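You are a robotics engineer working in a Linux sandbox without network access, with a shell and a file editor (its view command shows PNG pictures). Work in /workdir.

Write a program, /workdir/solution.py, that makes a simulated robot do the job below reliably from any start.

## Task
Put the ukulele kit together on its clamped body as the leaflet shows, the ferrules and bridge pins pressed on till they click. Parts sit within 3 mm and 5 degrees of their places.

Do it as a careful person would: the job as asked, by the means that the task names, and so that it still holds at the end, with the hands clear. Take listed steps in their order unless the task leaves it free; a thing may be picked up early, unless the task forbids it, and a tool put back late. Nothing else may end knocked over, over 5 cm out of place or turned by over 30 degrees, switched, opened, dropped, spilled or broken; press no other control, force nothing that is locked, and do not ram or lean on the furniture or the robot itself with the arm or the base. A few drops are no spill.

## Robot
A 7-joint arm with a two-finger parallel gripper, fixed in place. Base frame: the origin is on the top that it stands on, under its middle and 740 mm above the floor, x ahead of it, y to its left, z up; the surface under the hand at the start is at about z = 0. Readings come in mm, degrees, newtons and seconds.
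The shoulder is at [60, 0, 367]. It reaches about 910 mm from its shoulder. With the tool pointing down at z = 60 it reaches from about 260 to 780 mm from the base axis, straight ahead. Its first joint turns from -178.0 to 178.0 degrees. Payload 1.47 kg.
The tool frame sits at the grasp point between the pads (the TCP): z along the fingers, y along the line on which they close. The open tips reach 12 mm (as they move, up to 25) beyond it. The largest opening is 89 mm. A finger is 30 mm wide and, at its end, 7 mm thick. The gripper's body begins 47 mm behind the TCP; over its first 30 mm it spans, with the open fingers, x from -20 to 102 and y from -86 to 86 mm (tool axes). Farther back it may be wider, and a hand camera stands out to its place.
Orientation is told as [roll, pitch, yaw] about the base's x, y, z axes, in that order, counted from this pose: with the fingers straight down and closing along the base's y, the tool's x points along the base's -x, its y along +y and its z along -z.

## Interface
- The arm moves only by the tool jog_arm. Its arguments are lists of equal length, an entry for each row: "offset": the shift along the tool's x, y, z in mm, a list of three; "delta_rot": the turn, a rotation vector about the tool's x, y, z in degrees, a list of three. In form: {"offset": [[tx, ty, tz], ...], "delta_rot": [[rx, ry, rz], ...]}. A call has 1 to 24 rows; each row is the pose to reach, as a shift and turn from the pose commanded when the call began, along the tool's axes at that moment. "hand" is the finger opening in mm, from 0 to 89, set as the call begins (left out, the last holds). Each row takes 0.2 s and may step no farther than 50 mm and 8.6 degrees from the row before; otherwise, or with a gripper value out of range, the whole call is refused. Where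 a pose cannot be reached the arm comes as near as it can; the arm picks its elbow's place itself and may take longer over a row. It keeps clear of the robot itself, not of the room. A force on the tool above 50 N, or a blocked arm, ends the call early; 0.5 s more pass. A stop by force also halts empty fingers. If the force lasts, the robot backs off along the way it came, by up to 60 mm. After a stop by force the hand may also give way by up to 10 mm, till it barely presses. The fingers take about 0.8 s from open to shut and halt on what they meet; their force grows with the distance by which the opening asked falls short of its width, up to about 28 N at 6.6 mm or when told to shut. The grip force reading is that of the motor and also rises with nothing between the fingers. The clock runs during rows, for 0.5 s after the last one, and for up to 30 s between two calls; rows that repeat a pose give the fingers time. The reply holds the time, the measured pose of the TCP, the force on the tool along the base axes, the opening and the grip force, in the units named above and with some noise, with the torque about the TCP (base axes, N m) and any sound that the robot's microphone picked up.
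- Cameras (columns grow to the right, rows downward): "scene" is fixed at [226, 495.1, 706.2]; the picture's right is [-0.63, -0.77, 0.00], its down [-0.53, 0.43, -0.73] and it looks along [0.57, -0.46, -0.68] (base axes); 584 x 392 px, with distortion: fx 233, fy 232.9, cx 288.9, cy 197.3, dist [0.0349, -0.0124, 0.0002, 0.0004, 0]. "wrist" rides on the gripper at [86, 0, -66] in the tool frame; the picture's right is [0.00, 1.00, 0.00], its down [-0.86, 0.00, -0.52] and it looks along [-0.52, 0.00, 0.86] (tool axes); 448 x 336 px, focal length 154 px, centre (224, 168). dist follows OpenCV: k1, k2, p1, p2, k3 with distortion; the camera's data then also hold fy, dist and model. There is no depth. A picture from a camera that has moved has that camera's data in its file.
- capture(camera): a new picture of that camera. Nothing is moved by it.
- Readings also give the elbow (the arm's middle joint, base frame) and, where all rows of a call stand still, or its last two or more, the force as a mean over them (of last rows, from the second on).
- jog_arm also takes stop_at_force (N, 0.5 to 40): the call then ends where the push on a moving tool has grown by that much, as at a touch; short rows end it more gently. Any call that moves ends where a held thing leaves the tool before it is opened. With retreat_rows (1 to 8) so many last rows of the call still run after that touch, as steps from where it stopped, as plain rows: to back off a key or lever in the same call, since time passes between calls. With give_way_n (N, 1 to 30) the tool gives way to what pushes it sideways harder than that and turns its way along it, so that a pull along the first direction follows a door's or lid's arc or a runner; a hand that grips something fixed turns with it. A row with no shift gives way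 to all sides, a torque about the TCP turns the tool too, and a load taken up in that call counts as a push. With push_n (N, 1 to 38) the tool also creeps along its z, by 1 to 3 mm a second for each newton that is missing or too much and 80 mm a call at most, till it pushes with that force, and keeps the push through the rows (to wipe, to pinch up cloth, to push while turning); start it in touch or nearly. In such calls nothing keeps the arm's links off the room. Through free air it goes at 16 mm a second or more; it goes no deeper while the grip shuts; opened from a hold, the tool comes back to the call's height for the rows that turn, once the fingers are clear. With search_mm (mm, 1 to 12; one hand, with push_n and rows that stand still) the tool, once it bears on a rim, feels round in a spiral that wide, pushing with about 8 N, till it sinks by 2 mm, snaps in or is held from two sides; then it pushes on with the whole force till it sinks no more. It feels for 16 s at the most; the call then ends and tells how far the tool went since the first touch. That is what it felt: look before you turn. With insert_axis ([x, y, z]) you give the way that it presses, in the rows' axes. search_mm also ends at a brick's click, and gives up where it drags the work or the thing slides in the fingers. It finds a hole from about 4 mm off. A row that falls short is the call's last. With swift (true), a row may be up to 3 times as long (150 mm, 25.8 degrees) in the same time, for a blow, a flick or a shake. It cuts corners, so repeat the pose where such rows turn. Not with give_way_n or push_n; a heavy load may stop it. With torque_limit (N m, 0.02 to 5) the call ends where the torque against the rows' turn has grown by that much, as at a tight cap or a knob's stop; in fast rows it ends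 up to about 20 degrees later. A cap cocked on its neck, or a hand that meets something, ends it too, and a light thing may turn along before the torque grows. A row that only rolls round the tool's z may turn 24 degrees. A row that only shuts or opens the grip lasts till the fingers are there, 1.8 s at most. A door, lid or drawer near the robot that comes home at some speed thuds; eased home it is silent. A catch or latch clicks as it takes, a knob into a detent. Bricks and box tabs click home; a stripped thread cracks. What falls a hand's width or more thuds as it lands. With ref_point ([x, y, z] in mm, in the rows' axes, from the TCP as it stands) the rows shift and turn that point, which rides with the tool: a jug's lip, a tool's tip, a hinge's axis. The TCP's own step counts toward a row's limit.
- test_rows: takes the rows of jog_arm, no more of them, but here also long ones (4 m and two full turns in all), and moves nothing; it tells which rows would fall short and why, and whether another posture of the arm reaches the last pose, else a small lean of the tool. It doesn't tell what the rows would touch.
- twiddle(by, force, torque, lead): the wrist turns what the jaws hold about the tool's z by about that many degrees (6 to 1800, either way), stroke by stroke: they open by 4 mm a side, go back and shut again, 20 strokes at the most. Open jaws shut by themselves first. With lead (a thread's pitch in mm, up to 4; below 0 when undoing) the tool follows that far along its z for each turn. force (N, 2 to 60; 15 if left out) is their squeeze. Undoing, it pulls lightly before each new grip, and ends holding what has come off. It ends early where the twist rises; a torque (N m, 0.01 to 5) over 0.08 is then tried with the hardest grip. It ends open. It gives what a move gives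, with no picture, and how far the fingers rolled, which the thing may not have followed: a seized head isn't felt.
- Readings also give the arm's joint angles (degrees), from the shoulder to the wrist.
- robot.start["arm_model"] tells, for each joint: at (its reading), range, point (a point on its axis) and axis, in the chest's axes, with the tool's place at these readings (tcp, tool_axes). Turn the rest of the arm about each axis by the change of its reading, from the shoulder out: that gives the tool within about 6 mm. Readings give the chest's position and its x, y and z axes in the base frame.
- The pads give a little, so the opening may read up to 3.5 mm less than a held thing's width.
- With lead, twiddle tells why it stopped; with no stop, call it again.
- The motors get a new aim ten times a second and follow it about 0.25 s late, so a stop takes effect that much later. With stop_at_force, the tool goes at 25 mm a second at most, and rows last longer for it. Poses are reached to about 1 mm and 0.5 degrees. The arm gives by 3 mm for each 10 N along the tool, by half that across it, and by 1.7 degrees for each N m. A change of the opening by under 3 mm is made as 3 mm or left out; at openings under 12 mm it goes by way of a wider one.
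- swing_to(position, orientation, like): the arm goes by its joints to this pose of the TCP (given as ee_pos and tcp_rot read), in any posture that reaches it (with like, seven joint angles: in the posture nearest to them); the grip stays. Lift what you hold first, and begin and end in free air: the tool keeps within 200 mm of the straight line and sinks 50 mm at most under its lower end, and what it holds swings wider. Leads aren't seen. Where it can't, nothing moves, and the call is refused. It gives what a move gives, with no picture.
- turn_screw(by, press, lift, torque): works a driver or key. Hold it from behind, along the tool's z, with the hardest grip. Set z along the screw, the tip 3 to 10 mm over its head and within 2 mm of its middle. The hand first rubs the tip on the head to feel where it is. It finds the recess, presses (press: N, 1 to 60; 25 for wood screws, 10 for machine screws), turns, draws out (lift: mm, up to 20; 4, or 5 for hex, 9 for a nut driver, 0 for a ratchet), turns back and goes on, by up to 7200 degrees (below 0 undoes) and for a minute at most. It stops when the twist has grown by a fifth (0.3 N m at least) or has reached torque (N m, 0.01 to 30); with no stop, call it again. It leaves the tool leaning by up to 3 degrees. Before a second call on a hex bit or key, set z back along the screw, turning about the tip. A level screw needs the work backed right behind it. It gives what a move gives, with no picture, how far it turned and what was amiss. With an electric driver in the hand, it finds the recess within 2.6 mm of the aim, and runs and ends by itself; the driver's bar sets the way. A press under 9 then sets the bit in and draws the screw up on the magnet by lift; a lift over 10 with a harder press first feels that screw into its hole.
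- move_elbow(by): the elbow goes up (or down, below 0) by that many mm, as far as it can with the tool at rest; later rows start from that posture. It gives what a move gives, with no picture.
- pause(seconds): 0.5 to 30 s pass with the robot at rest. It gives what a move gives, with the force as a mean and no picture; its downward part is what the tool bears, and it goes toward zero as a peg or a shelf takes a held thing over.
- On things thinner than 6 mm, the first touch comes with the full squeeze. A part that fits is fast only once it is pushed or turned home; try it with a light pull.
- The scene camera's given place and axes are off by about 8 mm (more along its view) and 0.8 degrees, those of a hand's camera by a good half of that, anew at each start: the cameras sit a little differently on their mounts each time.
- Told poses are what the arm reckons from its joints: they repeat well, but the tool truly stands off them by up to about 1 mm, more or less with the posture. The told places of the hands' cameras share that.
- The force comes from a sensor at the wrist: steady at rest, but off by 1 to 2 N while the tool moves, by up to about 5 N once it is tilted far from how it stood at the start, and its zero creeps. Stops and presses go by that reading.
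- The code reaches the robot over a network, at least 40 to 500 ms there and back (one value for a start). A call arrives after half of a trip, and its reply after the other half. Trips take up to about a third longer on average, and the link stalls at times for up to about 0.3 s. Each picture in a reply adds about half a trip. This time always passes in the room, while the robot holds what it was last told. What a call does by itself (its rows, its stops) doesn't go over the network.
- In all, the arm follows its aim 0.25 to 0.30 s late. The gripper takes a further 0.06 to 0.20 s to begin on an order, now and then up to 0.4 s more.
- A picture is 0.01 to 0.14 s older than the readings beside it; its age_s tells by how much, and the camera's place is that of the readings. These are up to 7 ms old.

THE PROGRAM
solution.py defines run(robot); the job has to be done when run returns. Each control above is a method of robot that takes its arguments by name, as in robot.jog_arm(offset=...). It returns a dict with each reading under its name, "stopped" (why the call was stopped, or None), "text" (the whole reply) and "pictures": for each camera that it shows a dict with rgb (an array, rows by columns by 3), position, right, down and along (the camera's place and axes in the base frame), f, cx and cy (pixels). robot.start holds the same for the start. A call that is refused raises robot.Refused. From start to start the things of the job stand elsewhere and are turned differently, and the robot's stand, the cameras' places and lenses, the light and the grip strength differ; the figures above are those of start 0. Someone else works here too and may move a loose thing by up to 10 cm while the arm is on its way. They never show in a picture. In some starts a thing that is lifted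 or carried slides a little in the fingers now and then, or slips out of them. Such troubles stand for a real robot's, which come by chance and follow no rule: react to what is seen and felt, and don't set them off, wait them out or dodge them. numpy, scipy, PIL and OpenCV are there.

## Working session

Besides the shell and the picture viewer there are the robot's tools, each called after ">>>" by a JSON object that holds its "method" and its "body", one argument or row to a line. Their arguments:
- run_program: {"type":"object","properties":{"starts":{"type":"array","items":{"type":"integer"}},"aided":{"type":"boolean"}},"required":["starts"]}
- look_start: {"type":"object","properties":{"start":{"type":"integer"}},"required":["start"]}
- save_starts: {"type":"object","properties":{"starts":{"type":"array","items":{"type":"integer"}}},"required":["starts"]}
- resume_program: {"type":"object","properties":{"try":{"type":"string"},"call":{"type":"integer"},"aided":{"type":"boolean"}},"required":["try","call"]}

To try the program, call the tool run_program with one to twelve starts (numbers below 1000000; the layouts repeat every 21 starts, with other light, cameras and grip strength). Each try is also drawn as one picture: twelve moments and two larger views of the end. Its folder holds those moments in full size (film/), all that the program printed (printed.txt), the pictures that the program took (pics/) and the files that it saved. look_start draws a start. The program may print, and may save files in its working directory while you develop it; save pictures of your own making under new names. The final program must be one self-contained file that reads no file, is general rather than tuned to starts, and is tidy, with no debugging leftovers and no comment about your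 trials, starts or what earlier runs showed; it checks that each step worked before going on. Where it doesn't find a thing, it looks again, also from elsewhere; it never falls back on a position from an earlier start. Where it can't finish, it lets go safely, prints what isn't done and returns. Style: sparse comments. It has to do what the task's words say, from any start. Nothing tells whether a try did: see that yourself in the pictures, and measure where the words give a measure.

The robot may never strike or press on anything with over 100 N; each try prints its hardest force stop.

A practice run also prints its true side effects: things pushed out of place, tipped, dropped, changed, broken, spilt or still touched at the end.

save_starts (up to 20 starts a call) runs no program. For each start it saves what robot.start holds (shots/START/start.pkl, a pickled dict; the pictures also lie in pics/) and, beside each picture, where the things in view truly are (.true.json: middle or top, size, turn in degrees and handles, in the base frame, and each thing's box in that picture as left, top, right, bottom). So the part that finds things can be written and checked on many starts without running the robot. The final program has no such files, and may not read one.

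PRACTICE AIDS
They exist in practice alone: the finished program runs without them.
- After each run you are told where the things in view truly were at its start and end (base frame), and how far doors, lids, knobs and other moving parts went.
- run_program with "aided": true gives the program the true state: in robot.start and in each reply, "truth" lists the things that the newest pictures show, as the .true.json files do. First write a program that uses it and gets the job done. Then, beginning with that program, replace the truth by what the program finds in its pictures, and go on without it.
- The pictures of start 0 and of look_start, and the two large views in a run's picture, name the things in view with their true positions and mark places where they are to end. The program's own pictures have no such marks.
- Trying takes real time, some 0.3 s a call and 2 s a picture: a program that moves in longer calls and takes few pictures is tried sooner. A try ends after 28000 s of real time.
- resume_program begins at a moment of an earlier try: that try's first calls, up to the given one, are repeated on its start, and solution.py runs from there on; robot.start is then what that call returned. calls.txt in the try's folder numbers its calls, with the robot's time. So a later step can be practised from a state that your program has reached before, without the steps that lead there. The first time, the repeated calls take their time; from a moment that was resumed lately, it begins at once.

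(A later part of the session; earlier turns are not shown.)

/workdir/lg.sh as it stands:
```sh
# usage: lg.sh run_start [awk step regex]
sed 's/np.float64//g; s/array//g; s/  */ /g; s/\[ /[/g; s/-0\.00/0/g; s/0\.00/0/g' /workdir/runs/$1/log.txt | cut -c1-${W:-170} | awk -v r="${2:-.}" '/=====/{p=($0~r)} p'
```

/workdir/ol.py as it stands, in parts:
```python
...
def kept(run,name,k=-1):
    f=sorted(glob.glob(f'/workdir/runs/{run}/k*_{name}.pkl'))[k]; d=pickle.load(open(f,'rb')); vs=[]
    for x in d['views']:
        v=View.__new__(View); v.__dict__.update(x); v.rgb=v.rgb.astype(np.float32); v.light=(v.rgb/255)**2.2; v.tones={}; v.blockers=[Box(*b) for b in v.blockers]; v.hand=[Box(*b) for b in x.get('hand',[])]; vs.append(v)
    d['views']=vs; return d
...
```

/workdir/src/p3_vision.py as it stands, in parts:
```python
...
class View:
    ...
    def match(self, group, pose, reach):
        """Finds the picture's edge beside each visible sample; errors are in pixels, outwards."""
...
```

```bash
cd /workdir && W=170 sh lg.sh 031_start37 . | head -150; cat runs/031_start37/printed.txt; ls runs/031_start37
```

```text
===== room 44.2
choose 0.03 (-55, 0, 5.1, 180, 37.5, 0, 0.0, None) 0 [-10 499.00 38.00 194.00 0 0] True 
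choose 0.13 (0, 0, 5.2, 0, 53.8, 0, 0.0, None) 120 [-15.00 644.00 28.00 129.00 0 0] True 
choose 0.09 (0, 0, 7.5, 90, 29.5, 0, 0.0, None) 0 [-4.00 676.00 27.00 217.00 0 0] True 
===== neck 44.2
spot neck ((1.75), ([508.49, -394.73, 46.78]), -176, 0)
choose 1.85 (-105, 0, 12, 0, 38.7, 0, 0, None) 0 [-35.00 675.00 59.00 39.00 0 0] [-31.00 544.00 79.00 31.00 0 0] 
source 0.9 0.75 609 [0.46 -0.22 0.08 0 0 0.03] [508.01 -394.54 46.86]
at [0.27 -0.32 0.48 0.20 0.10 -0.12] [0 -0.10 0.10]
closed 38.9 27.4 [0.10 0 0.40]
DEV drop carry [612.90 -386.90 108.40]
 !! 111.2 ['heard: thud'] 44.8 [612.5, -387.2, 108.1]
TROUBLE it slipped out of the fingers
spot neck ((1.71), ([509.39, -392.65, 46.76]), -175, 0)
face True 0.92 491 [509.34 -392.99 47.12] 0.0
choose 1.79 (-105, 0, 12, 0, 38.7, 0, 0, None) 0 [-35.00 674.00 60 40 0 0] [-31.00 544.00 79.00 31.00 0 0] 
source 0.89 0.72 609 [0.21 -0.21 -0.01 0 0 -0.08] [509.11 -392.80 47.10]
at [0.05 0.35 1.02 -0.10 0.20 -0.03] [-0.10 -0.10 0.10]
closed 38.9 27.5 [-0.10 -0.30 0.50]
in hand 0.91 299 [-0.04 -0.07 0.36 0.28 0.04 -0.21]
in hand 0.92 299 [-0.05 -0.02 -0.02 0.04 0.04 -0.03]
socket 1.0 73 [0.09 0.20 0.36] [0.28 -0.20 0.23 -0.01 -0.01 -0.03]
settled [-0.50 0] [-0.32 -0.16 0.56 0 0.03 0.06]
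in hand 0.91 299 [0 -0.02 0.02 -0.21 0.15 0.21]
down [0.05 0.22 34.71 -0.30 -0.12 0.08] [-0.20 0.10 0.10]
in hand 0.9 300 [0.01 -0.01 -0.01 0.07 0.07 -0.06]
down [-0.14 0.09 27.24 -0.21 -0.19 0.06] [-0.10 0 0.20]
in hand 0.9 300 [0.15 -0.02 0.07 0.13 0.15 -0.16]
down [-0.27 -0.40 19.31 0.61 -0.04 -0.33] [0 0.50 0.20]
in hand 0.85 300 [0.04 0.01 0.01 -0.11 0.42 0.10]
down [0.10 0.16 11.74 -0.44 -0.46 0.30] [0 0 0.10]
in hand 0.81 301 [0.26 0 -0.19 0.06 0.37 -0.12]
down [0.22 -0.49 5.01 0.29 -0.53 -0.17] [0.10 0.50 0.40]
in hand 0.89 300 [-0.14 0.05 0.24 -0.03 -0.19 0.02]
down [-0.91 0.25 0.17 0.16 0.07 -0.06] [0.90 -0.80 7.10]
 push 1.2 0.1 [0.10 -0.10] [-0.70 0.90 2.80] 0.0
 push 2.4 0.1 [0.10 -0.10] [-0.10 -0.20 3.80] 0.0
 push 3.36 0.1 [0.10 -0.10] [-1.10 0.50 6.30] 0.0
press 6 0.0 -0.68
in place neck 0.89 61 [-0.70 -0.18 0.10 0 0.01 -0.22] 0
head 0.88 150 [-0.83 0.63 0.85 0.01 -0.03 -0.15]
===== fretboard 227.6
spot fretboard ((1.77), ([495.75, -92.82, 18.19]), -177, 0)
choose 0.04 (-8.6, 0, 5.1, 180, 40, 0, 0, None) 0 [-12.00 454.00 37.00 195.00 0 0] [-33.00 519.00 90 213.00 0 0] 
source 0.89 0.88 669 [-0.19 0.30 -0.98 0 0 0] [495.95 -93.11 17.21]
at [0.07 -0.13 -0.09 0.10 0.10 0.11] [-0.10 0.20 0.20]
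closed 40.0 27.4 [-0.10 0 0.10]
DEV drop carry [498.70 -278.90 130.20]
TROUBLE it slipped out of the fingers
in place fretboard 0.71 679 [-0.56 1.22 2.05 0.01 -0.37 1.78] 0
 push 1.2 0.1 [0 0] [-0.80 0.50 2.80] 0.0
 push 2.4 0.1 [-0.10 0] [-0.20 0.60 4.10] 0.0
 push 3.27 0.0 [-0.10 0] [0.80 0.30 5.10] 0.0
 push 3.87 0.1 [-0.10 0] [0.20 -0.70 6.70] 0.0
press 6 0.0 1.33
in place fretboard 0.73 205 [-1.15 1.66 1.85 0 0.03 1.79] 0
===== rosette 305.2
spot rosette ((1.9), ([682.89, -166.43, 11.49]), 174, 0)
choose 0.06 (0, 0, 5.2, 180, 53.8, 0, 0, None) 60 [-15.00 645.00 28.00 249.00 0 0] [-44.00 402.00 88.00 224.00 0 0] 
source 0.96 0.92 120 [0.38 -0.27 0.13 0 0 0] [682.45 -166.58 11.62]
at [-0.06 -0.39 0.14 -0.40 0.10 -0.34] [-0.10 -0.10 0.30]
closed 54.0 27.9 [-0.10 0.20 0.40]
DEV drop carry [413.20 -279.00 128.30]
TROUBLE it slipped out of the fingers
spot rosette ((0.96), ([297.15, -210.25, 14.63]), 177, 9)
spot rosette ((1.25), ([347.02, -283.13, 76.34]), 168, 0)
spot rosette ((1.27), ([347.31, -282.51, 74.88]), 168, 0)
spot rosette ((1.11), ([395.65, -224.53, 19.14]), 167, 8)
spot rosette 0
spot rosette ((1.23), ([414.93, -279.98, 86.29]), -170, 7)
spot rosette 0
spot rosette ((1.11), ([395.65, -224.53, 19.14]), 167, 8)
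spot rosette ((1.11), ([395.65, -224.53, 19.14]), 167, 8)
spot rosette ((1.11), ([395.65, -224.53, 19.14]), 167, 8)
spot rosette ((1.11), ([395.65, -224.53, 19.14]), 167, 8)
 straighten 0 [-97.00 14.00 36.00 111.00 4.00 61.00 -104.00] [-68.00 11.00 4.00 110 12.00 62.00 -110]
spot rosette ((1.11), ([395.65, -224.53, 19.14]), 167, 8)
face True 0.48 120 [345.34 -282.25 72.63] 0.0
choose 0.03 (0, 0, 5.2, 180, 53.8, 0, 0, None) 0 [-45.00 403.00 92.00 212.00 0 0] [-44.00 402.00 88.00 224.00 0 0] 
source 0.38 -0.18 120 [1.54 -0.04 -0.93 0 0 0] [345.81 -282.15 73.95]
TROUBLE the rosette is not where it was
in place rosette 0.45 94 [0.46 -0.28 -0.28 0 0.01 0] -14.16
spot rosette ((1.38), ([349.60, -280.38, 75.56]), -170, 0)
face False 0.43 220 [350.24 -280.67 75.21] 0.0
choose 0.02 (0, 0, 5.2, 180, 53.8, 0, 0, None) 0 [-44.00 403.00 92.00 234.00 0 0] [-44.00 402.00 88.00 224.00 0 0] 
source 0.36 -0.14 120 [2.50 0.10 0.05 0 0 0] [347.15 -280.92 75.61]
TROUBLE the rosette is not where it was
in place rosette 0.32 95 [-1.00 -0.25 -0.16 0 0 0] -11.73
spot rosette ((1.36), ([349.81, -279.91, 76.61]), 172, 0)
face False 0.57 166 [351.90 -279.19 73.55] 11.2
choose 0.02 (0, 0, 5.2, 180, 53.8, 0, 0, None) 0 [-44.00 403.00 93.00 216.00 0 0] [-44.00 402.00 88.00 224.00 0 0] 
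source 0.42 -0.16 120 [2.05 -0.33 0.37 0 0 0] [347.83 -279.28 76.98]
TROUBLE the rosette is not where it was
in place rosette 0.33 120 [-0.79 0.06 0.04 0 0 0] -14.81
spot rosette ((1.36), ([349.70, -280.13, 77.01]), 174, 0)
face False 0.48 220 [348.02 -280.73 77.70] 0.0
choose 0.02 (0, 0, 5.2, 180, 53.8, 0, 0, None) 0 [-44.00 403.00 94.00 218.00 0 0] [-44.00 402.00 88.00 224.00 0 0] 
source 0.42 -0.15 120 [1.79 -1.04 0.53 0 0 0] [348.03 -278.91 77.54]
TROUBLE the rosette is not where it was
neck - it slipped out of the fingers
fretboard - it slipped out of the fingers
rosette - it slipped out of the fingers
rosette - the rosette is not where it was
rosette - the rosette is not where it was
rosette - the rosette is not where it was
rosette - the rosette is not where it was
Stopped: the rosette is not where it was.
Not done: ferrule 1, ferrule 2, ferrule 3, ferrule 4, nut, rosette, bridge, bridge pin 1, bridge pin 2, bridge pin 3, bridge pin 4, saddle.
calls.txt
film
film.png
k001_neck_src.pkl
k002_faceneck.pkl
k003_neck_src.pkl
k004_neck_hand.pkl
k005_neck_hand.pkl
k006_neck_sock.pkl
k007_neck_hand.pkl
k008_neck_hand.pkl
k009_neck_hand.pkl
k010_neck_hand.pkl
k011_neck_hand.pkl
k012_neck_hand.pkl
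k013_neck_done.pkl
k014_fretboard_src.pkl
k015_fretboard_done.pkl
k016_fretboard_done.pkl
k017_rosette_src.pkl
k018_largerosette.pkl
k019_largerosette.pkl
k020_largerosette.pkl
k021_largerosette.pkl
k022_facerosette.pkl
k023_rosette_src.pkl
k024_rosette_done.pkl
k025_facerosette.pkl
k026_rosette_src.pkl
k027_rosette_done.pkl
k028_facerosette.pkl
k029_rosette_src.pkl
k030_rosette_done.pkl
k031_facerosette.pkl
k032_rosette_src.pkl
log.txt
pics
printed.txt
solution.py
```

```bash
cd /workdir && cat ol.py; cat src/p1_base.py | head -175
```

```text
# offline helpers
import pickle,glob,sys
exec(''.join(open('/workdir/src/'+f+'.py').read() for f in 'p1_base p2_kit p2b_steps p3_vision p4_arm p5_job p6_job'.split()))
from mont import mont
np.set_printoptions(suppress=True,precision=2,linewidth=200)
HE={'005_start3':[-1.93,-2.5,1.63,.08,-.11,-.4],'004_start3':[-1.93,-2.5,1.63,.08,-.11,-.4],'006_start18':[1.06,1.43,-.77,-.05,-.03,.05]}
def old(run,pat):
    out=[]
    for f in sorted(glob.glob(f'/workdir/runs/{run}/{pat}.pkl')):
        x=pickle.load(open(f,'rb')); v=View(x['pic'],twist(HE[run])); v.name=f.split('/')[-1][:-4]
        T=at(*x['ee']); T[:3,:3]=Rotation.from_euler('xyz',x['rot'],degrees=True).as_matrix(); v.tool=T@DOWN
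        v.blockers=moved(v.tool,grown(hand_boxes(89),1.5)); out.append(v)
    return out
def ortho(v,frame,xr,yr,s,ticks=0,gain=1):
    xs=np.arange(xr[0],xr[1],1/s);ys=np.arange(yr[1],yr[0],-1/s)
    g=apply(frame,np.stack(np.meshgrid(xs,ys,[0.]),-1)[:,:,0])
    uv=v.pixels(apply(inv(v.pose),g)).astype(np.float32)
    im=cv2.remap(v.rgb[:,:,::-1].astype(np.uint8),uv[...,0],uv[...,1],cv2.INTER_CUBIC)
    if gain!=1: im=(255*(im/255.)**(1/gain)).astype(np.uint8)
    if ticks:
        for x in range(int(np.ceil(xr[0]/ticks))*ticks,int(xr[1]),ticks):
            for y in range(int(np.ceil(yr[0]/ticks))*ticks,int(yr[1]),ticks):
                cv2.circle(im,(int(round((x-xr[0])*s)),int(round((yr[1]-y)*s))),1,(0,255,0),-1)
    return im
def overlay(v,items,s=4,crop=None,gain=1):
    im=cv2.resize(v.rgb[:,:,::-1].astype(np.uint8),None,fx=s,fy=s,interpolation=cv2.INTER_CUBIC)
    if gain!=1: im=(255*(im/255.)**(1/gain)).astype(np.uint8)
    allp=[]
    for group,pose in items:
        m=v.match(group,pose,2)
        if m is None: continue
        uv=v.pixels(apply(inv(v.pose)@pose,m.point)); allp.append(uv)
        for p,e,w in zip(uv,m.error,m.weight):
            cv2.circle(im,tuple(int(round(c*16)) for c in (p+.5)*s-.5),16,(0,255,0) if abs(e)<.8 and w>.35 else (0,0,255),-1,cv2.LINE_AA,4)
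    if crop is not None:
        if np.isscalar(crop): crop=(crop,crop)
        if len(crop)==2:
            a=np.concatenate(allp) if allp else np.array([[224,168]]); c=(a.min(0)+a.max(0))/2; crop=(c[0]-crop[0]/2,c[1]-crop[1]/2,*crop)
        x,y,w,h=[int(k) for k in crop]; x=int(np.clip(x,0,448-w)); y=int(np.clip(y,0,336-h)); im=im[y*s:(y+h)*s,x*s:(x+w)*s]
    return im
def kept(run,name,k=-1):
    f=sorted(glob.glob(f'/workdir/runs/{run}/k*_{name}.pkl'))[k]; d=pickle.load(open(f,'rb')); vs=[]
    for x in d['views']:
        v=View.__new__(View); v.__dict__.update(x); v.rgb=v.rgb.astype(np.float32); v.light=(v.rgb/255)**2.2; v.tones={}; v.blockers=[Box(*b) for b in v.blockers]; v.hand=[Box(*b) for b in x.get('hand',[])]; vs.append(v)
    d['views']=vs; return d
def delta(a,b):
    d=inv(a)@b; return np.r_[d[:3,3],rotvec_of(d)]
def note(*a): print(*a)
def keep(*a,**k): pass

def truth_near(p): return None
DEV={}
"""Assembles the soprano ukulele kit in the leaflet's order.

Lengths are in mm and angles in degrees. A pose is a 4 x 4 matrix. Every part has its origin on its
top face. The body's origin is the middle of the sound hole, with x towards the tail.
"""
import contextlib
import functools
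import itertools
import math
from collections import defaultdict, namedtuple

import cv2
import numpy as np
from scipy.interpolate import CubicSpline
from scipy.ndimage import gaussian_filter1d, map_coordinates
from scipy.spatial.transform import Rotation

X, Y, Z = np.eye(3)


class Trouble(Exception):
    """A step cannot go on as planned."""


class Dropped(Trouble):
    """The held part has left the fingers."""


class Moved(Trouble):
    """A thing is not where it was believed to be."""


class Missing(Trouble):
    """A search has found nothing."""


class Unreachable(Trouble):
    """The arm finds no way to a pose."""


# ---------------------------------------------------------------- poses

def at(x=0.0, y=0.0, z=0.0, yaw=0.0):
    pose = turn(Z * yaw)
    pose[:3, 3] = x, y, z
    return pose


def turn(rotvec):
    pose = np.eye(4)
    pose[:3, :3] = cv2.Rodrigues(np.radians(np.asarray(rotvec, float)))[0]
    return pose


def twist(six):
    return at(*six[:3]) @ turn(six[3:6])


def inv(pose):
    out = np.eye(4)
    out[:3, :3] = pose[:3, :3].T
    out[:3, 3] = -pose[:3, 3] @ pose[:3, :3]
    return out


def apply(pose, points):
    return np.asarray(points, float) @ pose[:3, :3].T + pose[:3, 3]


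def rotvec_of(pose):
    return Rotation.from_matrix(pose[:3, :3]).as_rotvec(degrees=True)


def yaw_of(pose):
    return np.degrees(np.arctan2(pose[1, 0] - pose[0, 1], pose[0, 0] + pose[1, 1]))


def tilt_of(pose):
    return np.degrees(np.arccos(np.clip(pose[2, 2], -1, 1)))


def levelled(pose):
    return at(*pose[:3, 3], yaw_of(pose))


def level_about(pose, point):
    return at(*apply(pose, point), yaw_of(pose)) @ at(*-np.array(point, float))


def gap(a, b):
    """Distance and angle between two poses."""
    step = inv(a) @ b
    return np.linalg.norm(step[:3, 3]), np.linalg.norm(rotvec_of(step))


def wrap(angle):
    return (angle + 180) % 360 - 180


def unit(v):
    return v / np.maximum(np.linalg.norm(v, axis=-1, keepdims=True), 1e-9)


def distinct(points, apart):
    """The points without those that lie near an earlier one."""
    out = []
    for point in points:
        if all(np.linalg.norm(point - other) > apart for other in out):
            out.append(point)
    return out


def ramp(value, low, high):
    return np.clip((value - low) / (high - low), 0, 1)


Box = namedtuple("Box", "pose half")


def box(x, y, z, pose=np.eye(4)):
    spans = np.array([x, y, z], float)
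    return Box(pose @ at(*spans.mean(1)), np.abs(spans[:, 1] - spans[:, 0]) / 2)


def moved(pose, boxes):
    return [Box(pose @ b.pose, b.half) for b in boxes]


def grown(boxes, margin):
    return [Box(b.pose, b.half + margin) for b in boxes]


def box_distance(boxes, points):
    """Signed distance from each point to the nearest box."""
    nearest = np.full(len(points), np.inf)
    for b in boxes:
        out = np.abs((points - b.pose[:3, 3]) @ b.pose[:3, :3]) - b.half
        nearest = np.minimum(nearest, np.linalg.norm(np.maximum(out, 0), axis=1) + np.minimum(out.max(1), 0))
    return nearest


def hidden_by(boxes, eye, points):
    hidden = np.zeros(len(points), bool)
    for b in boxes:
        start = apply(inv(b.pose), eye)
        way = apply(inv(b.pose), points) - start + 1e-9
        near, far = (-b.half - start) / way, (b.half - start) / way
        enter, leave = np.minimum(near, far).max(1), np.maximum(near, far).min(1)
        hidden |= (enter < leave) & (enter < 1) & (leave > 0)
    return hidden


# ---------------------------------------------------------------- the gripper

DOWN = turn(Y * 180)


def tip_depth(opening):
    """How far the fingertips reach beyond the TCP."""
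    return np.interp(opening, [0, 8, 20, 30, 40, 60, 75, 89], [24.7, 25.2, 25.5, 25.2, 24.3, 21.0, 17.2, 12.3])


def hand_boxes(opening):
    tip, half = tip_depth(opening), opening / 2
    boxes = [box((-21, 21), (-52, 52), (-77, -47))]
    for side in (1, -1):
        boxes += [box((-15, 15), (side * half, side * (half + 7)), (tip - 22, tip)),
                  box((-15, 15), (side * half, side * (half + 14)), (tip - 40, tip - 22)),
                  box((-15, 15), (side * half, side * (half + 27)), (tip - 50, tip - 40)),
                  box((-13, 13), (side * half, side * (half + 38)), (tip - 80, tip - 50))]
    return boxes
```

```bash
cd /workdir && cat > t12.py <<'E'
import glob,re,sys,numpy as np
np.set_printoptions(suppress=True,precision=2,linewidth=200)
from collections import defaultdict
P=defaultdict(list);I=defaultdict(list)
for run in sys.argv[1:]:
  for f in sorted(glob.glob(f'runs/{run}_*/log.txt')):
    step=None
    for l in open(f):
        if l.startswith('====='): step=l.split()[1]
        if l.startswith('press') and step in('neck','fretboard','nut','rosette','bridge','saddle') : 
            w=l.split(); P[step].append((float(w[1]),float(w[3]),f[5:-8]))
        m=re.match(r'in place (\w+) ([\d.]+) (\d+) \[(.*)\] (.*)',l)
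        if m: I[m[1],step=='check'].append(([float(m[2]),float(m[3])]+[float(x) for x in m[4].split()]+[float(m[5])],f[5:-8]))
for k,v in P.items():
    a=np.array([x[1] for x in v]); print(k,len(a),np.percentile(a,[0,5,50,95,100]),[x for x in v if abs(x[1]-np.median(a))>1.2])
for k,v in I.items():
    a=np.array([x[0] for x in v]); g=a[a[:,0]>.55]
    print(k,len(a),len(g))
    for nm,c in (('share',g[:,0]),('xy',np.hypot(g[:,2],g[:,3])),('z',g[:,4]),('yaw',g[:,7]+g[:,8])): print('   ',nm,np.percentile(c,[0,5,50,95,100]))
E
python3 t12.py 028 029 031
```

```text
neck 32 [-1.32 -1.15 -0.47 -0.07  0.09] []
fretboard 35 [-3.21 -2.31 -1.09 -0.05  1.33] [(6.0, -3.21, '029_start98'), (6.0, 0.24, '031_start27'), (6.0, -2.35, '031_start35'), (6.0, 1.33, '031_start37')]
nut 23 [-1.57 -1.4  -0.58 -0.09 -0.05] []
rosette 29 [-1.16 -0.78 -0.31  2.33  4.42] [(6.0, 4.42, '029_start98'), (22.0, 3.72, '029_start98')]
bridge 34 [-1.4  -1.24 -0.57 -0.16 -0.1 ] []
saddle 22 [-1.11 -1.04 -0.21  0.54  0.57] []
('neck', False) 32 32
    share [0.74 0.78 0.94 1.   1.  ]
    xy [0.11 0.2  0.69 1.06 1.19]
    z [-0.11 -0.07  0.04  0.12  0.23]
    yaw [-0.69 -0.58 -0.19  0.13  0.22]
('fretboard', False) 36 36
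    share [0.71 0.72 0.93 0.97 0.99]
    xy [0.07 0.33 0.82 1.99 2.27]
    z [0.15 0.22 0.48 1.02 2.05]
    yaw [-0.66 -0.44  0.1   1.04  1.79]
('nut', False) 23 23
    share [0.94 0.95 1.   1.   1.  ]
    xy [0.11 0.13 0.77 1.7  2.08]
    z [-0.06 -0.04  0.02  0.09  0.1 ]
    yaw [-0.62 -0.58 -0.02  0.36  0.45]
('rosette', False) 39 30
    share [0.78 0.96 1.   1.   1.  ]
    xy [0.1  0.17 0.54 1.13 1.49]
    z [-0.18 -0.15 -0.08 -0.01  0.2 ]
    yaw [-4.17 -0.98  0.01  6.49  6.68]
('bridge', False) 27 27
    share [0.72 0.91 0.96 1.   1.  ]
    xy [0.08 0.14 0.49 0.83 0.88]
    z [0.   0.01 0.13 0.22 0.28]
    yaw [-0.38 -0.21 -0.04  0.17  0.26]
('saddle', False) 24 24
    share [0.91 0.95 1.   1.   1.  ]
    xy [0.07 0.1  0.42 1.59 1.84]
    z [-0.44 -0.09 -0.    0.01  0.01]
    yaw [-0.81 -0.67 -0.17  0.42  0.69]
('nut', True) 20 20
    share [0.83 0.84 0.97 0.99 0.99]
    xy [0.31 0.34 0.74 1.44 2.18]
    z [-0.13 -0.1   0.07  0.23  0.23]
    yaw [-0.49 -0.48 -0.07  0.24  0.25]
('rosette', True) 20 20
    share [0.6  0.68 0.98 1.   1.  ]
    xy [0.1  0.24 0.55 1.8  1.96]
    z [-0.15 -0.14 -0.01  0.16  0.17]
    yaw [-1.03 -0.84  0.06  0.8   1.81]
('saddle', True) 20 20
    share [0.87 0.9  0.97 1.   1.  ]
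    xy [0.46 0.49 1.45 2.31 2.47]
    z [-0.68 -0.57 -0.41  0.14  0.27]
    yaw [-0.52 -0.44 -0.15  0.28  0.33]
```

```bash
cd /workdir && for s in 24 25 38; do echo "#### $s"; W=150 sh lg.sh 031_start$s '= neck' | head -24; ls runs/031_start$s | tr '\n' ' '; done
```

```text
#### 24
===== neck 81.1
spot neck ((1.7), ([367.47, 233.25, 46.36]), -89, 0)
choose 0.15 (-105, 0, 12, 0, 38.7, 0, 0, None) 0 [48.00 456.00 59.00 43.00 0 0] [46.00 315.00 78.00 44.00 0 0] 
source 0.93 0.84 638 [-0.12 -0.33 -0.21 0 0 -0.08] [367.14 233.36 46.14]
at [0.34 0.04 0.06 0.30 0.10 0.39] [-0.10 0.20 0.10]
closed 38.7 27.5 [0.20 0.10 0.40]
DEV drop carry [323.40 280.30 137.30]
 !! 118.8 ['heard: thud'] 44.9 [323.6, 280.5, 137.1]
TROUBLE it slipped out of the fingers
spot neck ((1.22), ([376.14, 133.54, 50.20]), -100, 5)
spot neck ((1.17), ([387.91, 139.31, 37.88]), -99, 22)
spot neck 0
 straighten 0 [40 -40 -42.00 130 -26.00 79.00 0] [-21.00 -27.00 3.00 131.00 4.00 73.00 -28.00]
spot neck 0
spot neck 0
spot neck 0
spot neck 0
 straighten 0 [-27.00 -32.00 -37.00 154.00 -35.00 48.00 57.00] [-67.00 -26.00 3.00 156.00 -6.00 40 35.00]
spot neck 0
spot neck 0
 straighten 0 [-8.00 -6.00 52.00 157.00 0 16.00 25.00] [28.00 -4.00 14.00 157.00 -13.00 17.00 34.00]
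face True 0.2 581 [374.00 134.98 57.17] 0.0
choose 0.09 (-105, 0, 12, 0, 38.7, 0, 0, None) 0 [35.00 408.00 69.00 45.00 -3.00 -3.00] [46.00 315.00 78.00 44.00 0 0] 
 unwind [36.4, -15.0, 1.5, 123.8, 0.3, 71.2, 0.1] [375.40 246.60 380]
calls.txt film film.png k001_neck_src.pkl k002_largeneck.pkl k003_largeneck.pkl k004_faceneck.pkl k005_neck_src.pkl k006_largeneck.pkl k007_largeneck.pkl k008_largeneck.pkl k009_largeneck.pkl log.txt pics printed.txt solution.py #### 25
===== neck 163.3
 !! short ((4.404825154694372), (0.46709704117816764)) [73.3, 14.7, -14.1, 116.1, -0.9, 38.7, 20.9] [0.20 0.10 -0.20]
spot neck ((1.7), ([396.32, 365.12, 46.08]), -84, 0)
choose 0.94 (-105, 0, 12, 0, 38.7, 0, 0, None) 0 [55.00 573.00 59.00 40 0 -4.00] [56.00 394.00 79.00 34.00 0 -4.00] 
source 0.89 0.65 589 [0.67 -0.22 0.17 0 0 0.05] [396.16 364.43 46.26]
at [-0.26 0.21 0.88 0.10 0 -0.03] [0.20 -0.10 -0.10]
closed 38.4 27.9 [0.10 0.40 -0.20]
DEV drop carry [321.60 384.50 137.80]
 !! 219.3 ['heard: thud'] 44.4 [322.1, 385.0, 137.6]
TROUBLE it slipped out of the fingers
spot neck 0
 straighten 0 [86.00 -25.00 -46.00 145.00 13.00 38.00 111.00] [66.00 -19.00 -27.00 144.00 27.00 41.00 100]
spot neck 0
spot neck 0
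 straighten 0 [11.00 -72.00 -43.00 167.00 -42.00 70 2.00] [-19.00 -57.00 -16.00 170 -10 56.00 -24.00]
spot neck 0
spot neck 0
spot neck 0
 !! short ((3.4578103286648068), (0.31622772989363795)) [61.6, 36.7, 24.8, 80.7, -18.1, 53.9, 9.6] [0.30 -0.30 -0.20]
spot neck 0
 !! short ((3.489941170744201), (0.2465479297964012)) [-23.6, -58.6, -43.0, 161.8, -36.9, 62.0, -4.4] [0.80 0.20 -0.10]
 straighten 0 [-24.00 -59.00 -43.00 162.00 -37.00 62.00 -4.00] [-24.00 -59.00 -43.00 162.00 -37.00 62.00 -4.00]
 straighten 0 [-25.00 -80 -50 165.00 -50 77.00 4.00] [-25.00 -80 -50 165.00 -50 77.00 4.00]
spot neck 0
calls.txt film film.png k001_neck_src.pkl k002_largeneck.pkl k003_largeneck.pkl k004_largeneck.pkl k005_largeneck.pkl log.txt pics printed.txt solution.py #### 38
===== neck 63.5
spot neck ((1.74), ([474.55, -85.03, 46.40]), -128, 0)
choose 0.0 (-105, 0, 12, 0, 38.7, 0, 0, None) 0 [0 480 59.00 52.00 0 0] [-7.00 300 78.00 52.00 0 0] 
 unwind [1.0, -15.0, -2.4, 123.7, -0.7, 71.3, 0.5] [459.80 -11.60 380.10]
source 0.9 0.71 624 [0.48 0.44 -0.43 0 0 0.05] [474.59 -85.68 45.97]
at [-0.11 -0.41 0.88 -0.10 0.10 -0.26] [-0.30 0.10 0.30]
closed 38.7 28.3 [-0.50 0 0.50]
DEV drop carry [394.10 -35.20 137.40]
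 !! 137.7 ['heard: thud'] 44.4 [394.3, -34.4, 136.6]
TROUBLE it slipped out of the fingers
spot neck 0
spot neck 0
spot neck 0
 straighten 0 [-18.00 -37.00 -39.00 130 -24.00 74.00 10] [-69.00 -27.00 0 132.00 1.00 69.00 -12.00]
 straighten 0 [-75.00 -65.00 35.00 165.00 42.00 85.00 -127.00] [-75.00 -65.00 35.00 165.00 42.00 85.00 -127.00]
 straighten 130.56 [-84.00 -31.00 73.00 109.00 40 88.00 -118.00] [5.00 -5.00 2.00 111.00 13.00 75.00 -96.00]
spot neck 0
 straighten 0 [-22.00 -60 -35.00 164.00 -29.00 88.00 8.00] [-22.00 -60 -35.00 164.00 -29.00 88.00 8.00]
spot neck 0
spot neck 0
 straighten 0 [64.00 21.00 -44.00 108.00 31.00 54.00 -76.00] [19.00 16.00 5.00 109.00 12.00 49.00 -63.00]
spot neck 0
 straighten 0 [-72.00 -22.00 -47.00 145.00 -11.00 42.00 -37.00] [-112.00 -15.00 -9.00 146.00 9.00 42.00 -53.00]
spot neck 0
calls.txt film film.png k001_neck_src.pkl k002_largeneck.pkl k003_largeneck.pkl k004_largeneck.pkl k005_largeneck.pkl log.txt pics printed.txt solution.py 
```

```bash
cd /workdir && cat mont.py; cat > t2.py <<'E'
from ol import *
ims=[]
for s in (24,25,38):
    d=kept(f'031_start{s}','largeneck',1)
    for v in d['views'][:3]:
        ims.append(cv2.resize(v.rgb[:,:,::-1].astype(np.uint8),None,fx=1.4,fy=1.4,interpolation=cv2.INTER_CUBIC))
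rows=[np.hstack(ims[i:i+3]) for i in (0,3,6)]
cv2.imwrite('v/a.png',np.vstack(rows))
E
python3 t2.py
```

```text
import sys,cv2,numpy as np
def mont(files,cols,out,scale=1.0,labels=None):
    ims=[cv2.imread(f) if isinstance(f,str) else f for f in files]
    ims=[cv2.resize(i,None,fx=scale,fy=scale,interpolation=cv2.INTER_CUBIC if scale>1 else cv2.INTER_AREA) for i in ims]
    h=max(i.shape[0] for i in ims);w=max(i.shape[1] for i in ims)
    rows=(len(ims)+cols-1)//cols
    M=np.zeros((rows*h,cols*w,3),np.uint8)
    for k,i in enumerate(ims):
        r,c=divmod(k,cols);M[r*h:r*h+i.shape[0],c*w:c*w+i.shape[1]]=i
        if labels: cv2.putText(M,str(labels[k]),(c*w+4,r*h+16),0,0.5,(0,255,255),1,cv2.LINE_AA)
    cv2.imwrite(out,M)
if __name__=='__main__':
    mont(sys.argv[4:],int(sys.argv[1]),sys.argv[3],float(sys.argv[2]),[f.split('/')[-1] for f in sys.argv[4:]])
```

View /workdir/v/a.png

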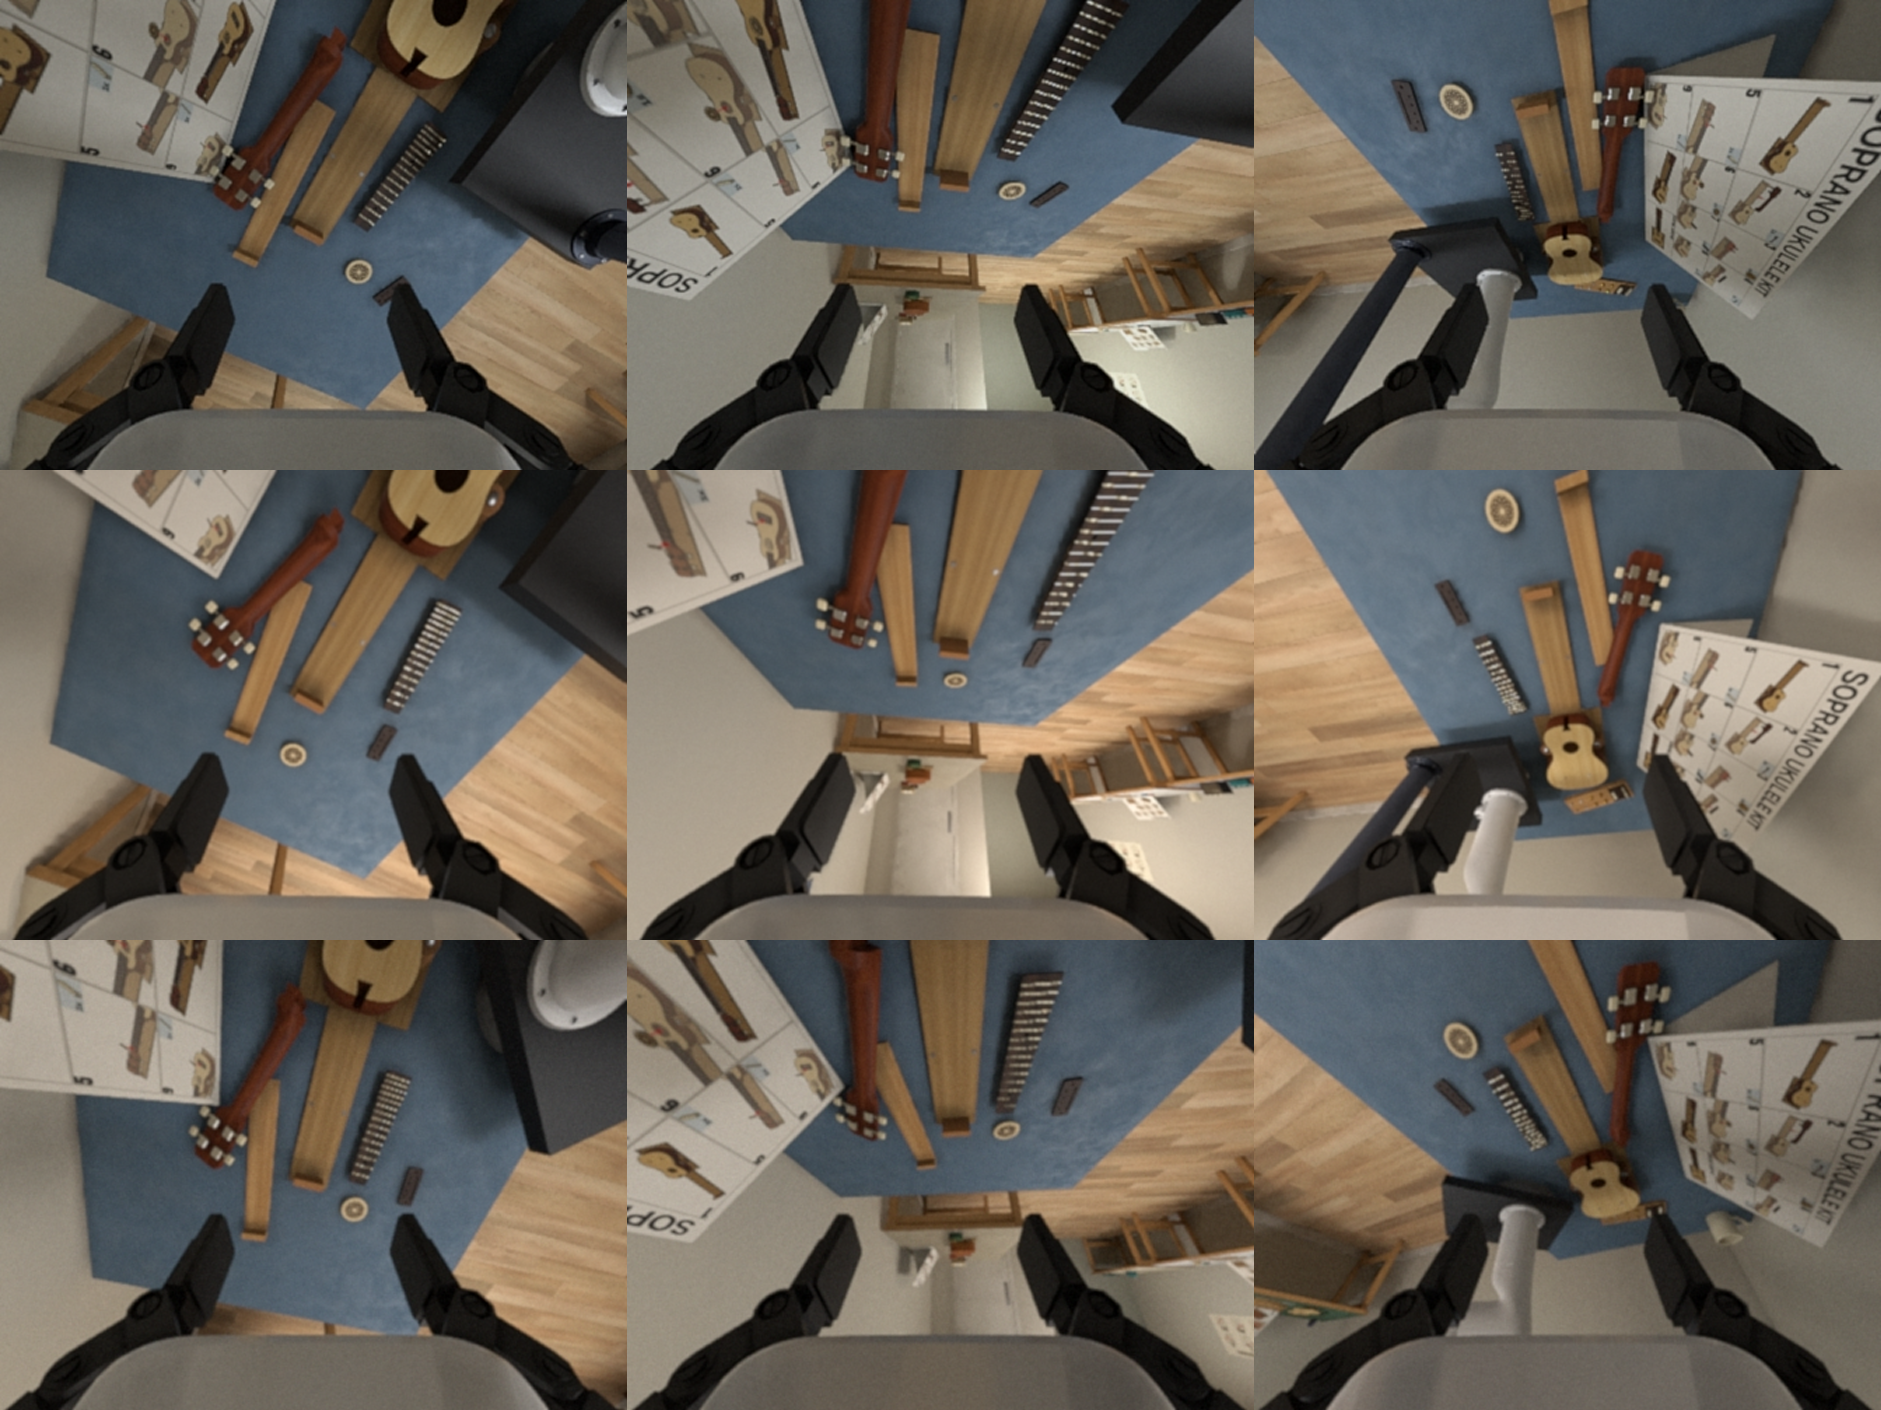

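```bash
cd /workdir && cat src/p4_arm.py
```

```text
# ---------------------------------------------------------------- moving

SHOULDER = np.array([60.0, 0.0, 367.0])
OWN_BOXES = [box((-140, 137), (-130, 221), (80, 100)), box((-100, 100), (-100, 100), (0, 80)),
             box((10, 110), (-50, 50), (100, 430)), box((-135, -65), (135, 205), (100, 1200))]
KEEP_OUT = grown(OWN_BOXES[:1], 3) + OWN_BOXES[1:]
WRIST_BOXES = [box((-34, 34), (-54, 54), (-160, -77)), box((-57, -34), (-20, 20), (-125, -88)),
               box((-15, 15), (-15, 15), (-27, 1), at(86.4, 0, -66.3) @ turn(Y * -31)),
               box((34, 85), (-6, 6), (-115, -80)), box((-42, 42), (-42, 42), (-280, -160))]


def cloud(boxes, step=14.0):
    """Points on the boxes' surfaces."""
    out = []
    for b in boxes:
        axes = [np.linspace(-1, 1, int(min(2 * h / step, 12)) + 2) for h in b.half]
        grid = np.stack(np.meshgrid(*axes), -1).reshape(-1, 3)
        out.append(apply(b.pose, grid[np.abs(grid).max(1) == 1] * b.half))
    return np.concatenate(out)


@functools.cache
def hand_cloud(opening):
    palm, *fingers = hand_boxes(opening)
    return np.r_[cloud(fingers, 9), cloud([palm] + WRIST_BOXES, 30)]


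def polar(pose, near=180.0):
    """Bearing, radius, height, yaw counted from the bearing, and lean of a tool pose."""
    dx, dy, _ = pose[:3, 3] - SHOULDER
    bearing, yaw = np.degrees(np.arctan2(dy, dx)), yaw_of(pose @ DOWN)
    lean = rotvec_of(at(yaw=-yaw) @ pose @ DOWN)
    return np.array([bearing, np.hypot(dx, dy), pose[2, 3], near + wrap(yaw - bearing - near), *lean[:2]])


def unpolar(p):
    return at(*SHOULDER[:2], 0, p[0]) @ at(p[1], 0, p[2], p[3]) @ turn([p[4], p[5], 0]) @ DOWN


def strain(pose):
    """0 for a comfortable tool pose, more towards the limits of the elbow-up arm, infinite beyond them."""
    x, y, z = pose[:3, 3] - 247 * pose[:3, 2] - SHOULDER
    radius = math.hypot(x, y)
    stretch = math.hypot(radius - 76, z)
    if stretch > 637 or radius < 168 or stretch < 140:
        return np.inf
    upper = math.atan2(z, radius - 76) + math.acos(min((298 ** 2 + stretch ** 2 - 351 ** 2) / (596 * stretch), 1))
    forearm = math.atan2(z - 298 * math.sin(upper), radius - 76 - 298 * math.cos(upper)) - math.radians(12.7)
    # Seen along the tool, the elbow should lie towards the base, or else the wrist flips over.
    reach = 342 * math.cos(forearm) + 76
    bend = np.array([x * reach / radius, y * reach / radius, 342 * math.sin(forearm)]) @ pose[:3, :2]
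    across = unit(np.array([-y, x, 0]) @ pose[:3, :2])
    outward = across[::-1] * (-1, 1)
    inward = bend @ outward
    roll = bend + max(40 - inward, 0) * outward
    last_joint = abs(math.degrees(math.atan2(roll[1], roll[0])))
    loads = [(stretch - 610) / 27, (205 - radius) / 37, (85 - inward) / 130]
    return np.inf if max(loads) > 1 else 3 * sum(max(load, 0) for load in loads) + 6 * ramp(last_joint, 135, 180) ** 1.5


def clearance(boxes, points, pose):
    world = apply(pose, points)
    middle = (world.min(0) + world.max(0)) / 2
    reach = np.linalg.norm(world - middle, axis=1).max() + 40
    near = [b for b in boxes if box_distance([b], middle[None])[0] < reach]
    return min(world[:, 2].min(), box_distance(near, world).min())


def straight(a, b, step=40.0):
    change = inv(a) @ b
    shift, rotvec = change[:3, 3], rotvec_of(change)
    count = int(max(np.linalg.norm(shift) / step, np.linalg.norm(rotvec) / 8)) + 1
    return [a @ twist(np.r_[shift, rotvec] * k / count) for k in range(1, count + 1)]


def arcs(corners, step=42.0):
    """Rows along straight lines in polar space, which keep the last joint within its range."""
    rows = []
    for a, b in zip(corners, corners[1:]):
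        d = b - a
        length = np.linalg.norm([np.radians(d[0]) * max(a[1], b[1]), d[1], d[2]])
        angle = max(abs(d[0] + d[3]) + np.hypot(d[4], d[5]), abs(d[0]))
        if length > 0.05 or angle > 0.05:
            count = int(max(length, angle * 5.25) / step) + 1
            rows += [unpolar(a + d * k / count) for k in range(1, count + 1)]
    return rows


class Arm:
    def __init__(self, robot):
        self.robot = robot
        self.reading = robot.start
        self.aim = self.pose
        self.correction = np.eye(4)
        self.mounts = [inv(self.pose) @ camera_pose(robot.start["pictures"]["wrist"])]
        self.clicks = 0
        self.grasp = None

    @property
    def pose(self):
        pose = at(*self.reading["ee_pos"])
        pose[:3, :3] = Rotation.from_euler("xyz", self.reading["tcp_rot"], degrees=True).as_matrix()
        return pose @ DOWN

    @property
    def width(self):
        return self.reading["width"]

    @property
    def force(self):
        return np.array(self.reading["contact_force"])

    @property
    def told_mount(self):
        first = self.mounts[0]
        changes = [np.r_[m[:3, 3], rotvec_of(m)] for m in (inv(first) @ m for m in self.mounts)]
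        return first @ twist(np.median(changes, axis=0))

    @property
    def mount(self):
        return self.told_mount @ self.correction

    def listen(self, reading):
        sounds = [line for line in reading.get("text", "").splitlines() if line.startswith("heard")]
        self.clicks += any("snap" in line or "click" in line for line in sounds)
        if sounds or reading.get("stopped") and "as was asked" not in reading["stopped"]: note("  !!", reading.get("time_s"), sounds, (reading.get("stopped") or "")[:70], reading.get("width"), reading.get("ee_pos"))  #DEV
        return reading

    def take(self, reading):
        self.reading = self.listen(reading)
        if reading["stopped"]:
            self.aim = self.pose
        if self.grasp and self.width < 0.6 * self.grasp:
            self.grasp = None
            raise Dropped("it slipped out of the fingers")

    def arrived(self):
        distance, angle = gap(self.aim, self.pose)
        return distance < 3 and angle < 1.5

    def rows_for(self, poses):
        steps = [inv(self.aim) @ pose for pose in poses]
        return {"offset": [s[:3, 3].round(3).tolist() for s in steps],
                "delta_rot": [rotvec_of(s).round(4).tolist() for s in steps]}

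    def send(self, poses, **options):
        try:
            reading = self.robot.jog_arm(**self.rows_for(poses), **options)
        except self.robot.Refused as refusal:
            raise Trouble(f"a move was refused: {refusal}")
        self.aim = poses[-1]
        self.take(reading)

    def jog(self, poses, **options):
        """Runs through the poses; False if the arm was stopped or fell short."""
        while poses:
            count = 20 if any(gap(self.aim, p)[1] > 160 for p in poses[:24]) else 24
            self.send(poses[:count], **options)
            poses = poses[count:]
            if self.reading["stopped"]:
                return False
            if not self.arrived():
                self.wait()
            if not self.arrived():
                note("  !! short", gap(self.aim, self.pose), self.reading["joint angles"], self.force)  #DEV
                # Out of reach the robot forgets its aim; held back by something, it keeps it.
                if np.linalg.norm(self.force) < 7:
                    self.aim = self.pose
                return False
        return True

    def line(self, goal, step=40.0, **options):
        return self.jog(straight(self.aim, goal, step), **options)

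    def shift(self, offset, step=40.0, **options):
        return self.line(at(*offset) @ self.aim, step, **options)

    def nudge(self, goal, step, **options):
        """Moves so that the measured pose, rather than the commanded one, comes to the goal."""
        return self.line(goal @ inv(self.pose) @ self.aim, step, **options)

    def touch(self, depth, force=3.0):
        """Goes down until the hand meets something; False if it does not."""
        self.shift((0, 0, -depth), 0.8, stop_at_force=force)
        return bool(self.reading["stopped"])

    def push(self, force, free):
        """Presses straight down with that force, or until a click, lets off again and tells how far it went.

        The arm yields outwards under load, so the aim leads inwards and follows what side force remains.
        """
        start, clicks, trim = self.pose, self.clicks, np.zeros(3)
        inward = unit((SHOULDER - start[:3, 3]) * (1, 1, 0))
        first, sunk = self.aim, 0.0
        for _ in range(45):
            felt, travel = self.force - free, start[2, 3] - self.pose[2, 3]
            if felt[2] > force or self.clicks > clicks or travel > 12 or self.reading["stopped"] and sunk:
                break
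            sunk += np.clip(0.3 * (force + 1 - felt[2]), 0.6, 1.2 if felt[2] < 14 else 2)
            trim += np.clip(0.2 * felt * (1, 1, 0), -0.6, 0.6)
            lead = 0.53 * max(sunk - travel - 0.5, 0) * (felt[2] > 1.5)
            self.send([at(*(trim + lead * inward - sunk * Z)) @ first] * 3)
            note("    push", sunk, start[2, 3] - self.pose[2, 3], (self.pose - start)[:2, 3], self.force - free, self.width)  #DEV
        travel = start[2, 3] - self.pose[2, 3]
        self.line(at(z=0.3) @ self.pose, 3)
        return travel

    def force_along(self, poses):
        """Runs through the poses against a resistance, with the aim leading by as much as the arm yields."""
        for pose in poses:
            for _ in range(3):
                self.send([at(*np.clip((self.aim - self.pose)[:3, 3], -7, 7)) @ pose] * 2)
                note("     ", (self.pose - pose)[:3, 3], self.force, self.width)  #DEV
                if np.linalg.norm((self.pose - pose)[:3, 3]) < 1.1:
                    break

    def wait(self, seconds=0.5):
        self.take(self.robot.pause(seconds=seconds))

    def fingers(self, opening):
        self.jog([self.aim] * 3, hand=float(opening))
        for _ in range(5):
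            before = self.width
            self.wait()
            if abs(self.width - before) < 0.15:
                break

    def here(self):
        return polar(self.aim, 180 - self.reading["joint angles"][6] / 2)

    def verdict(self, poses):
        try:
            return self.listen(self.robot.test_rows(**self.rows_for(poses)))["text"]
        except self.robot.Refused:
            return "every row is in reach"

    def can_follow(self, corners):
        poses = []
        for a, b in zip(corners, corners[1:]):
            count = int(max(abs(b[0] - a[0]) / 30, abs(b[0] + b[3] - a[0] - a[3]) / 60)) + 1
            poses += [unpolar(a + (b - a) * k / count) for k in range(1, count + 1)]
        return "every row is in reach" in self.verdict(poses[:24])

    def can_reach(self, poses, opening):
        """Whether some posture keeps the arm clear of the robot itself at each of the poses."""
        if min(box_distance(OWN_BOXES, apply(pose, hand_cloud(opening))).min() for pose in poses) > 40:
            return True
        if abs(self.width - opening) > 2:
            self.fingers(opening)
        return not any("no clear posture" in self.verdict([pose]) for pose in poses)

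    def route(self, goal, boxes, points):
        """The lowest clear way to the goal, as polar corners."""
        a, b = self.here(), polar(goal)
        ends = [(pose, clearance(boxes, points, pose)) for pose in (self.aim, goal)]
        lowest = min((points @ pose[2, :3]).min() for pose in (self.aim, goal))
        far = np.linalg.norm(self.aim[:2, 3] - goal[:2, 3]) > 110
        base = max(a[2], b[2], 85 - lowest if far else 0)
        best, least = (-np.inf, None), min(2, *(room - 5 for _, room in ends))

        def wanted(pose):
            """The room to keep: little straight above a tight end, and more away from it."""
            return min(15, *(room + 0.3 * (np.hypot(*(pose - end)[:2, 3]) + gap(pose, end)[1]) for end, room in ends))

        slants = (0, 20, 45, 90) if min(a[1], b[1]) < 280 else (0,)
        for rise, detour, slant in itertools.product((0, 25, 60, 110, 170), (None, (230, 660), (330, 330)), slants):
            high = [np.r_[p[0], p[1] + slant * (p[1] < 280), base + rise, p[3:]] for p in (a, b)]
            if detour:
                high[1:1] = [np.r_[p[0], np.clip(p[1], *detour), p[2:4], 0, 0] for p in high]
            corners, margin = [a, *high, b], 0
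            strained = sum(strain(pose) == np.inf for pose in arcs(corners)[2:-2])
            for pose in arcs(corners, 60) + arcs(corners, 18):
                room = clearance(boxes, points, pose)
                margin = min(margin, room - wanted(pose))
                if room < least or margin - 3 * strained <= best[0]:
                    break
            else:
                if margin > -1 and not strained:
                    return corners
                best = margin - 3 * strained, corners
        if best[1] is None:
            raise Unreachable("there is no clear way")
        return best[1]

    def travel(self, goal, boxes, points):
        shortfalls = 0
        for _ in range(7):
            rows = arcs(self.route(goal, boxes, points))
            start = polar(self.aim)[0]
            near = [*itertools.takewhile(lambda row: abs(polar(row)[0] - start) < 75, rows)]
            whole = len(near) == len(rows)
            arrived = self.jog(near + [goal] * 3 * whole)
            if self.reading["stopped"]:
                raise Trouble("the hand met something on its way")
            if abs(self.reading["joint angles"][2]) > 35:
                self.straighten(boxes, points)
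            elif not arrived:
                shortfalls += 1
            if whole and gap(self.pose, goal)[0] < 3 + shortfalls:
                return
            if shortfalls == 3:
                break
            if shortfalls == 2 or abs(self.reading["joint angles"][2]) > 55:
                self.unwind()
        raise Unreachable("the arm could not get there")

    def straighten(self, boxes, points):
        """Swings the elbow upright again, which drifts aside as the arm goes round."""
        start, joints = self.aim, self.reading["joint angles"]
        rise = next((z for z in (0, 20, 40, 70, 100) if clearance(boxes, points, at(z=z - 25) @ start) > 10), 100)
        if max(abs(joints[2]), abs(joints[4])) > 80:
            rise = max(rise, 400 - start[2, 3])
        self.shift((0, 0, rise))
        joints, (bearing, _, _, roll, _, _) = self.reading["joint angles"], self.here()
        like = [bearing, joints[1] * np.cos(np.radians(joints[2])), 0, joints[3], 0, joints[5], 180 - roll]
        if not self.swing(self.pose, like):
            self.take(self.robot.move_elbow(by=400))
        note("  straighten", rise, np.round(joints), np.round(self.reading["joint angles"]))  #DEV
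        self.aim = self.pose
        self.jog(straight(self.aim, start) + [start] * 2)

    def unwind(self):
        """Rises clear of everything and swings into an easy posture."""
        bearing, radius, height, *_ = self.here()
        self.shift((0, 0, max(200 - height, 0)))
        self.line(unpolar([bearing, np.clip(radius, 330, 520), max(height, 360), *self.here()[3:]]))
        if self.pose[2, 3] > 280:
            self.swing(unpolar([bearing, 400, 380, 180, 0, 0]), [bearing, -15, 0, 124, 0, 71, 0])
        note("  unwind", self.reading["joint angles"], self.pose[:3, 3])  #DEV

    def swing(self, pose, like):
        """Goes to the pose by the joints, into the posture nearest to the given one; False if it cannot."""
        angles = Rotation.from_matrix((pose @ DOWN)[:3, :3]).as_euler("xyz", degrees=True)
        try:
            self.take(self.robot.swing_to(position=pose[:3, 3].tolist(), orientation=angles.tolist(),
                                          like=[float(angle) for angle in like]))
        except self.robot.Refused:
            return False
        self.aim = self.pose
        return True

    def settle(self, goal, point=(0, 0, 0), within=0.25, hop=8.0):
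        """Lands on the goal from above. The joints stick, so each correction needs a run-up."""
        aim = goal
        for _ in range(6):
            if not self.jog(straight(self.aim, at(z=hop) @ aim) + straight(at(z=hop) @ aim, aim, 4) + [aim] * 2):
                return False
            miss = apply(goal, point) - apply(self.pose, point)
            spin = wrap(yaw_of(goal @ DOWN) - yaw_of(self.pose @ DOWN))
            if np.hypot(*miss[:2]) <= within and abs(miss[2]) < 0.7 and abs(spin) < 0.35:
                break
            centre = apply(aim, point)
            aim = at(*(centre + 0.8 * miss), spin * (abs(spin) > 0.25)) @ at(*-centre) @ aim
        return True

    def look(self):
        view = View(self.listen(self.robot.capture(camera="wrist"))["pictures"]["wrist"], self.correction)
        self.mounts.append(inv(self.pose) @ view.told)
        view.tool = view.told @ inv(self.told_mount)
        view.hand = view.blockers = moved(view.tool, grown(hand_boxes(self.width), 0.8))
        return view
```

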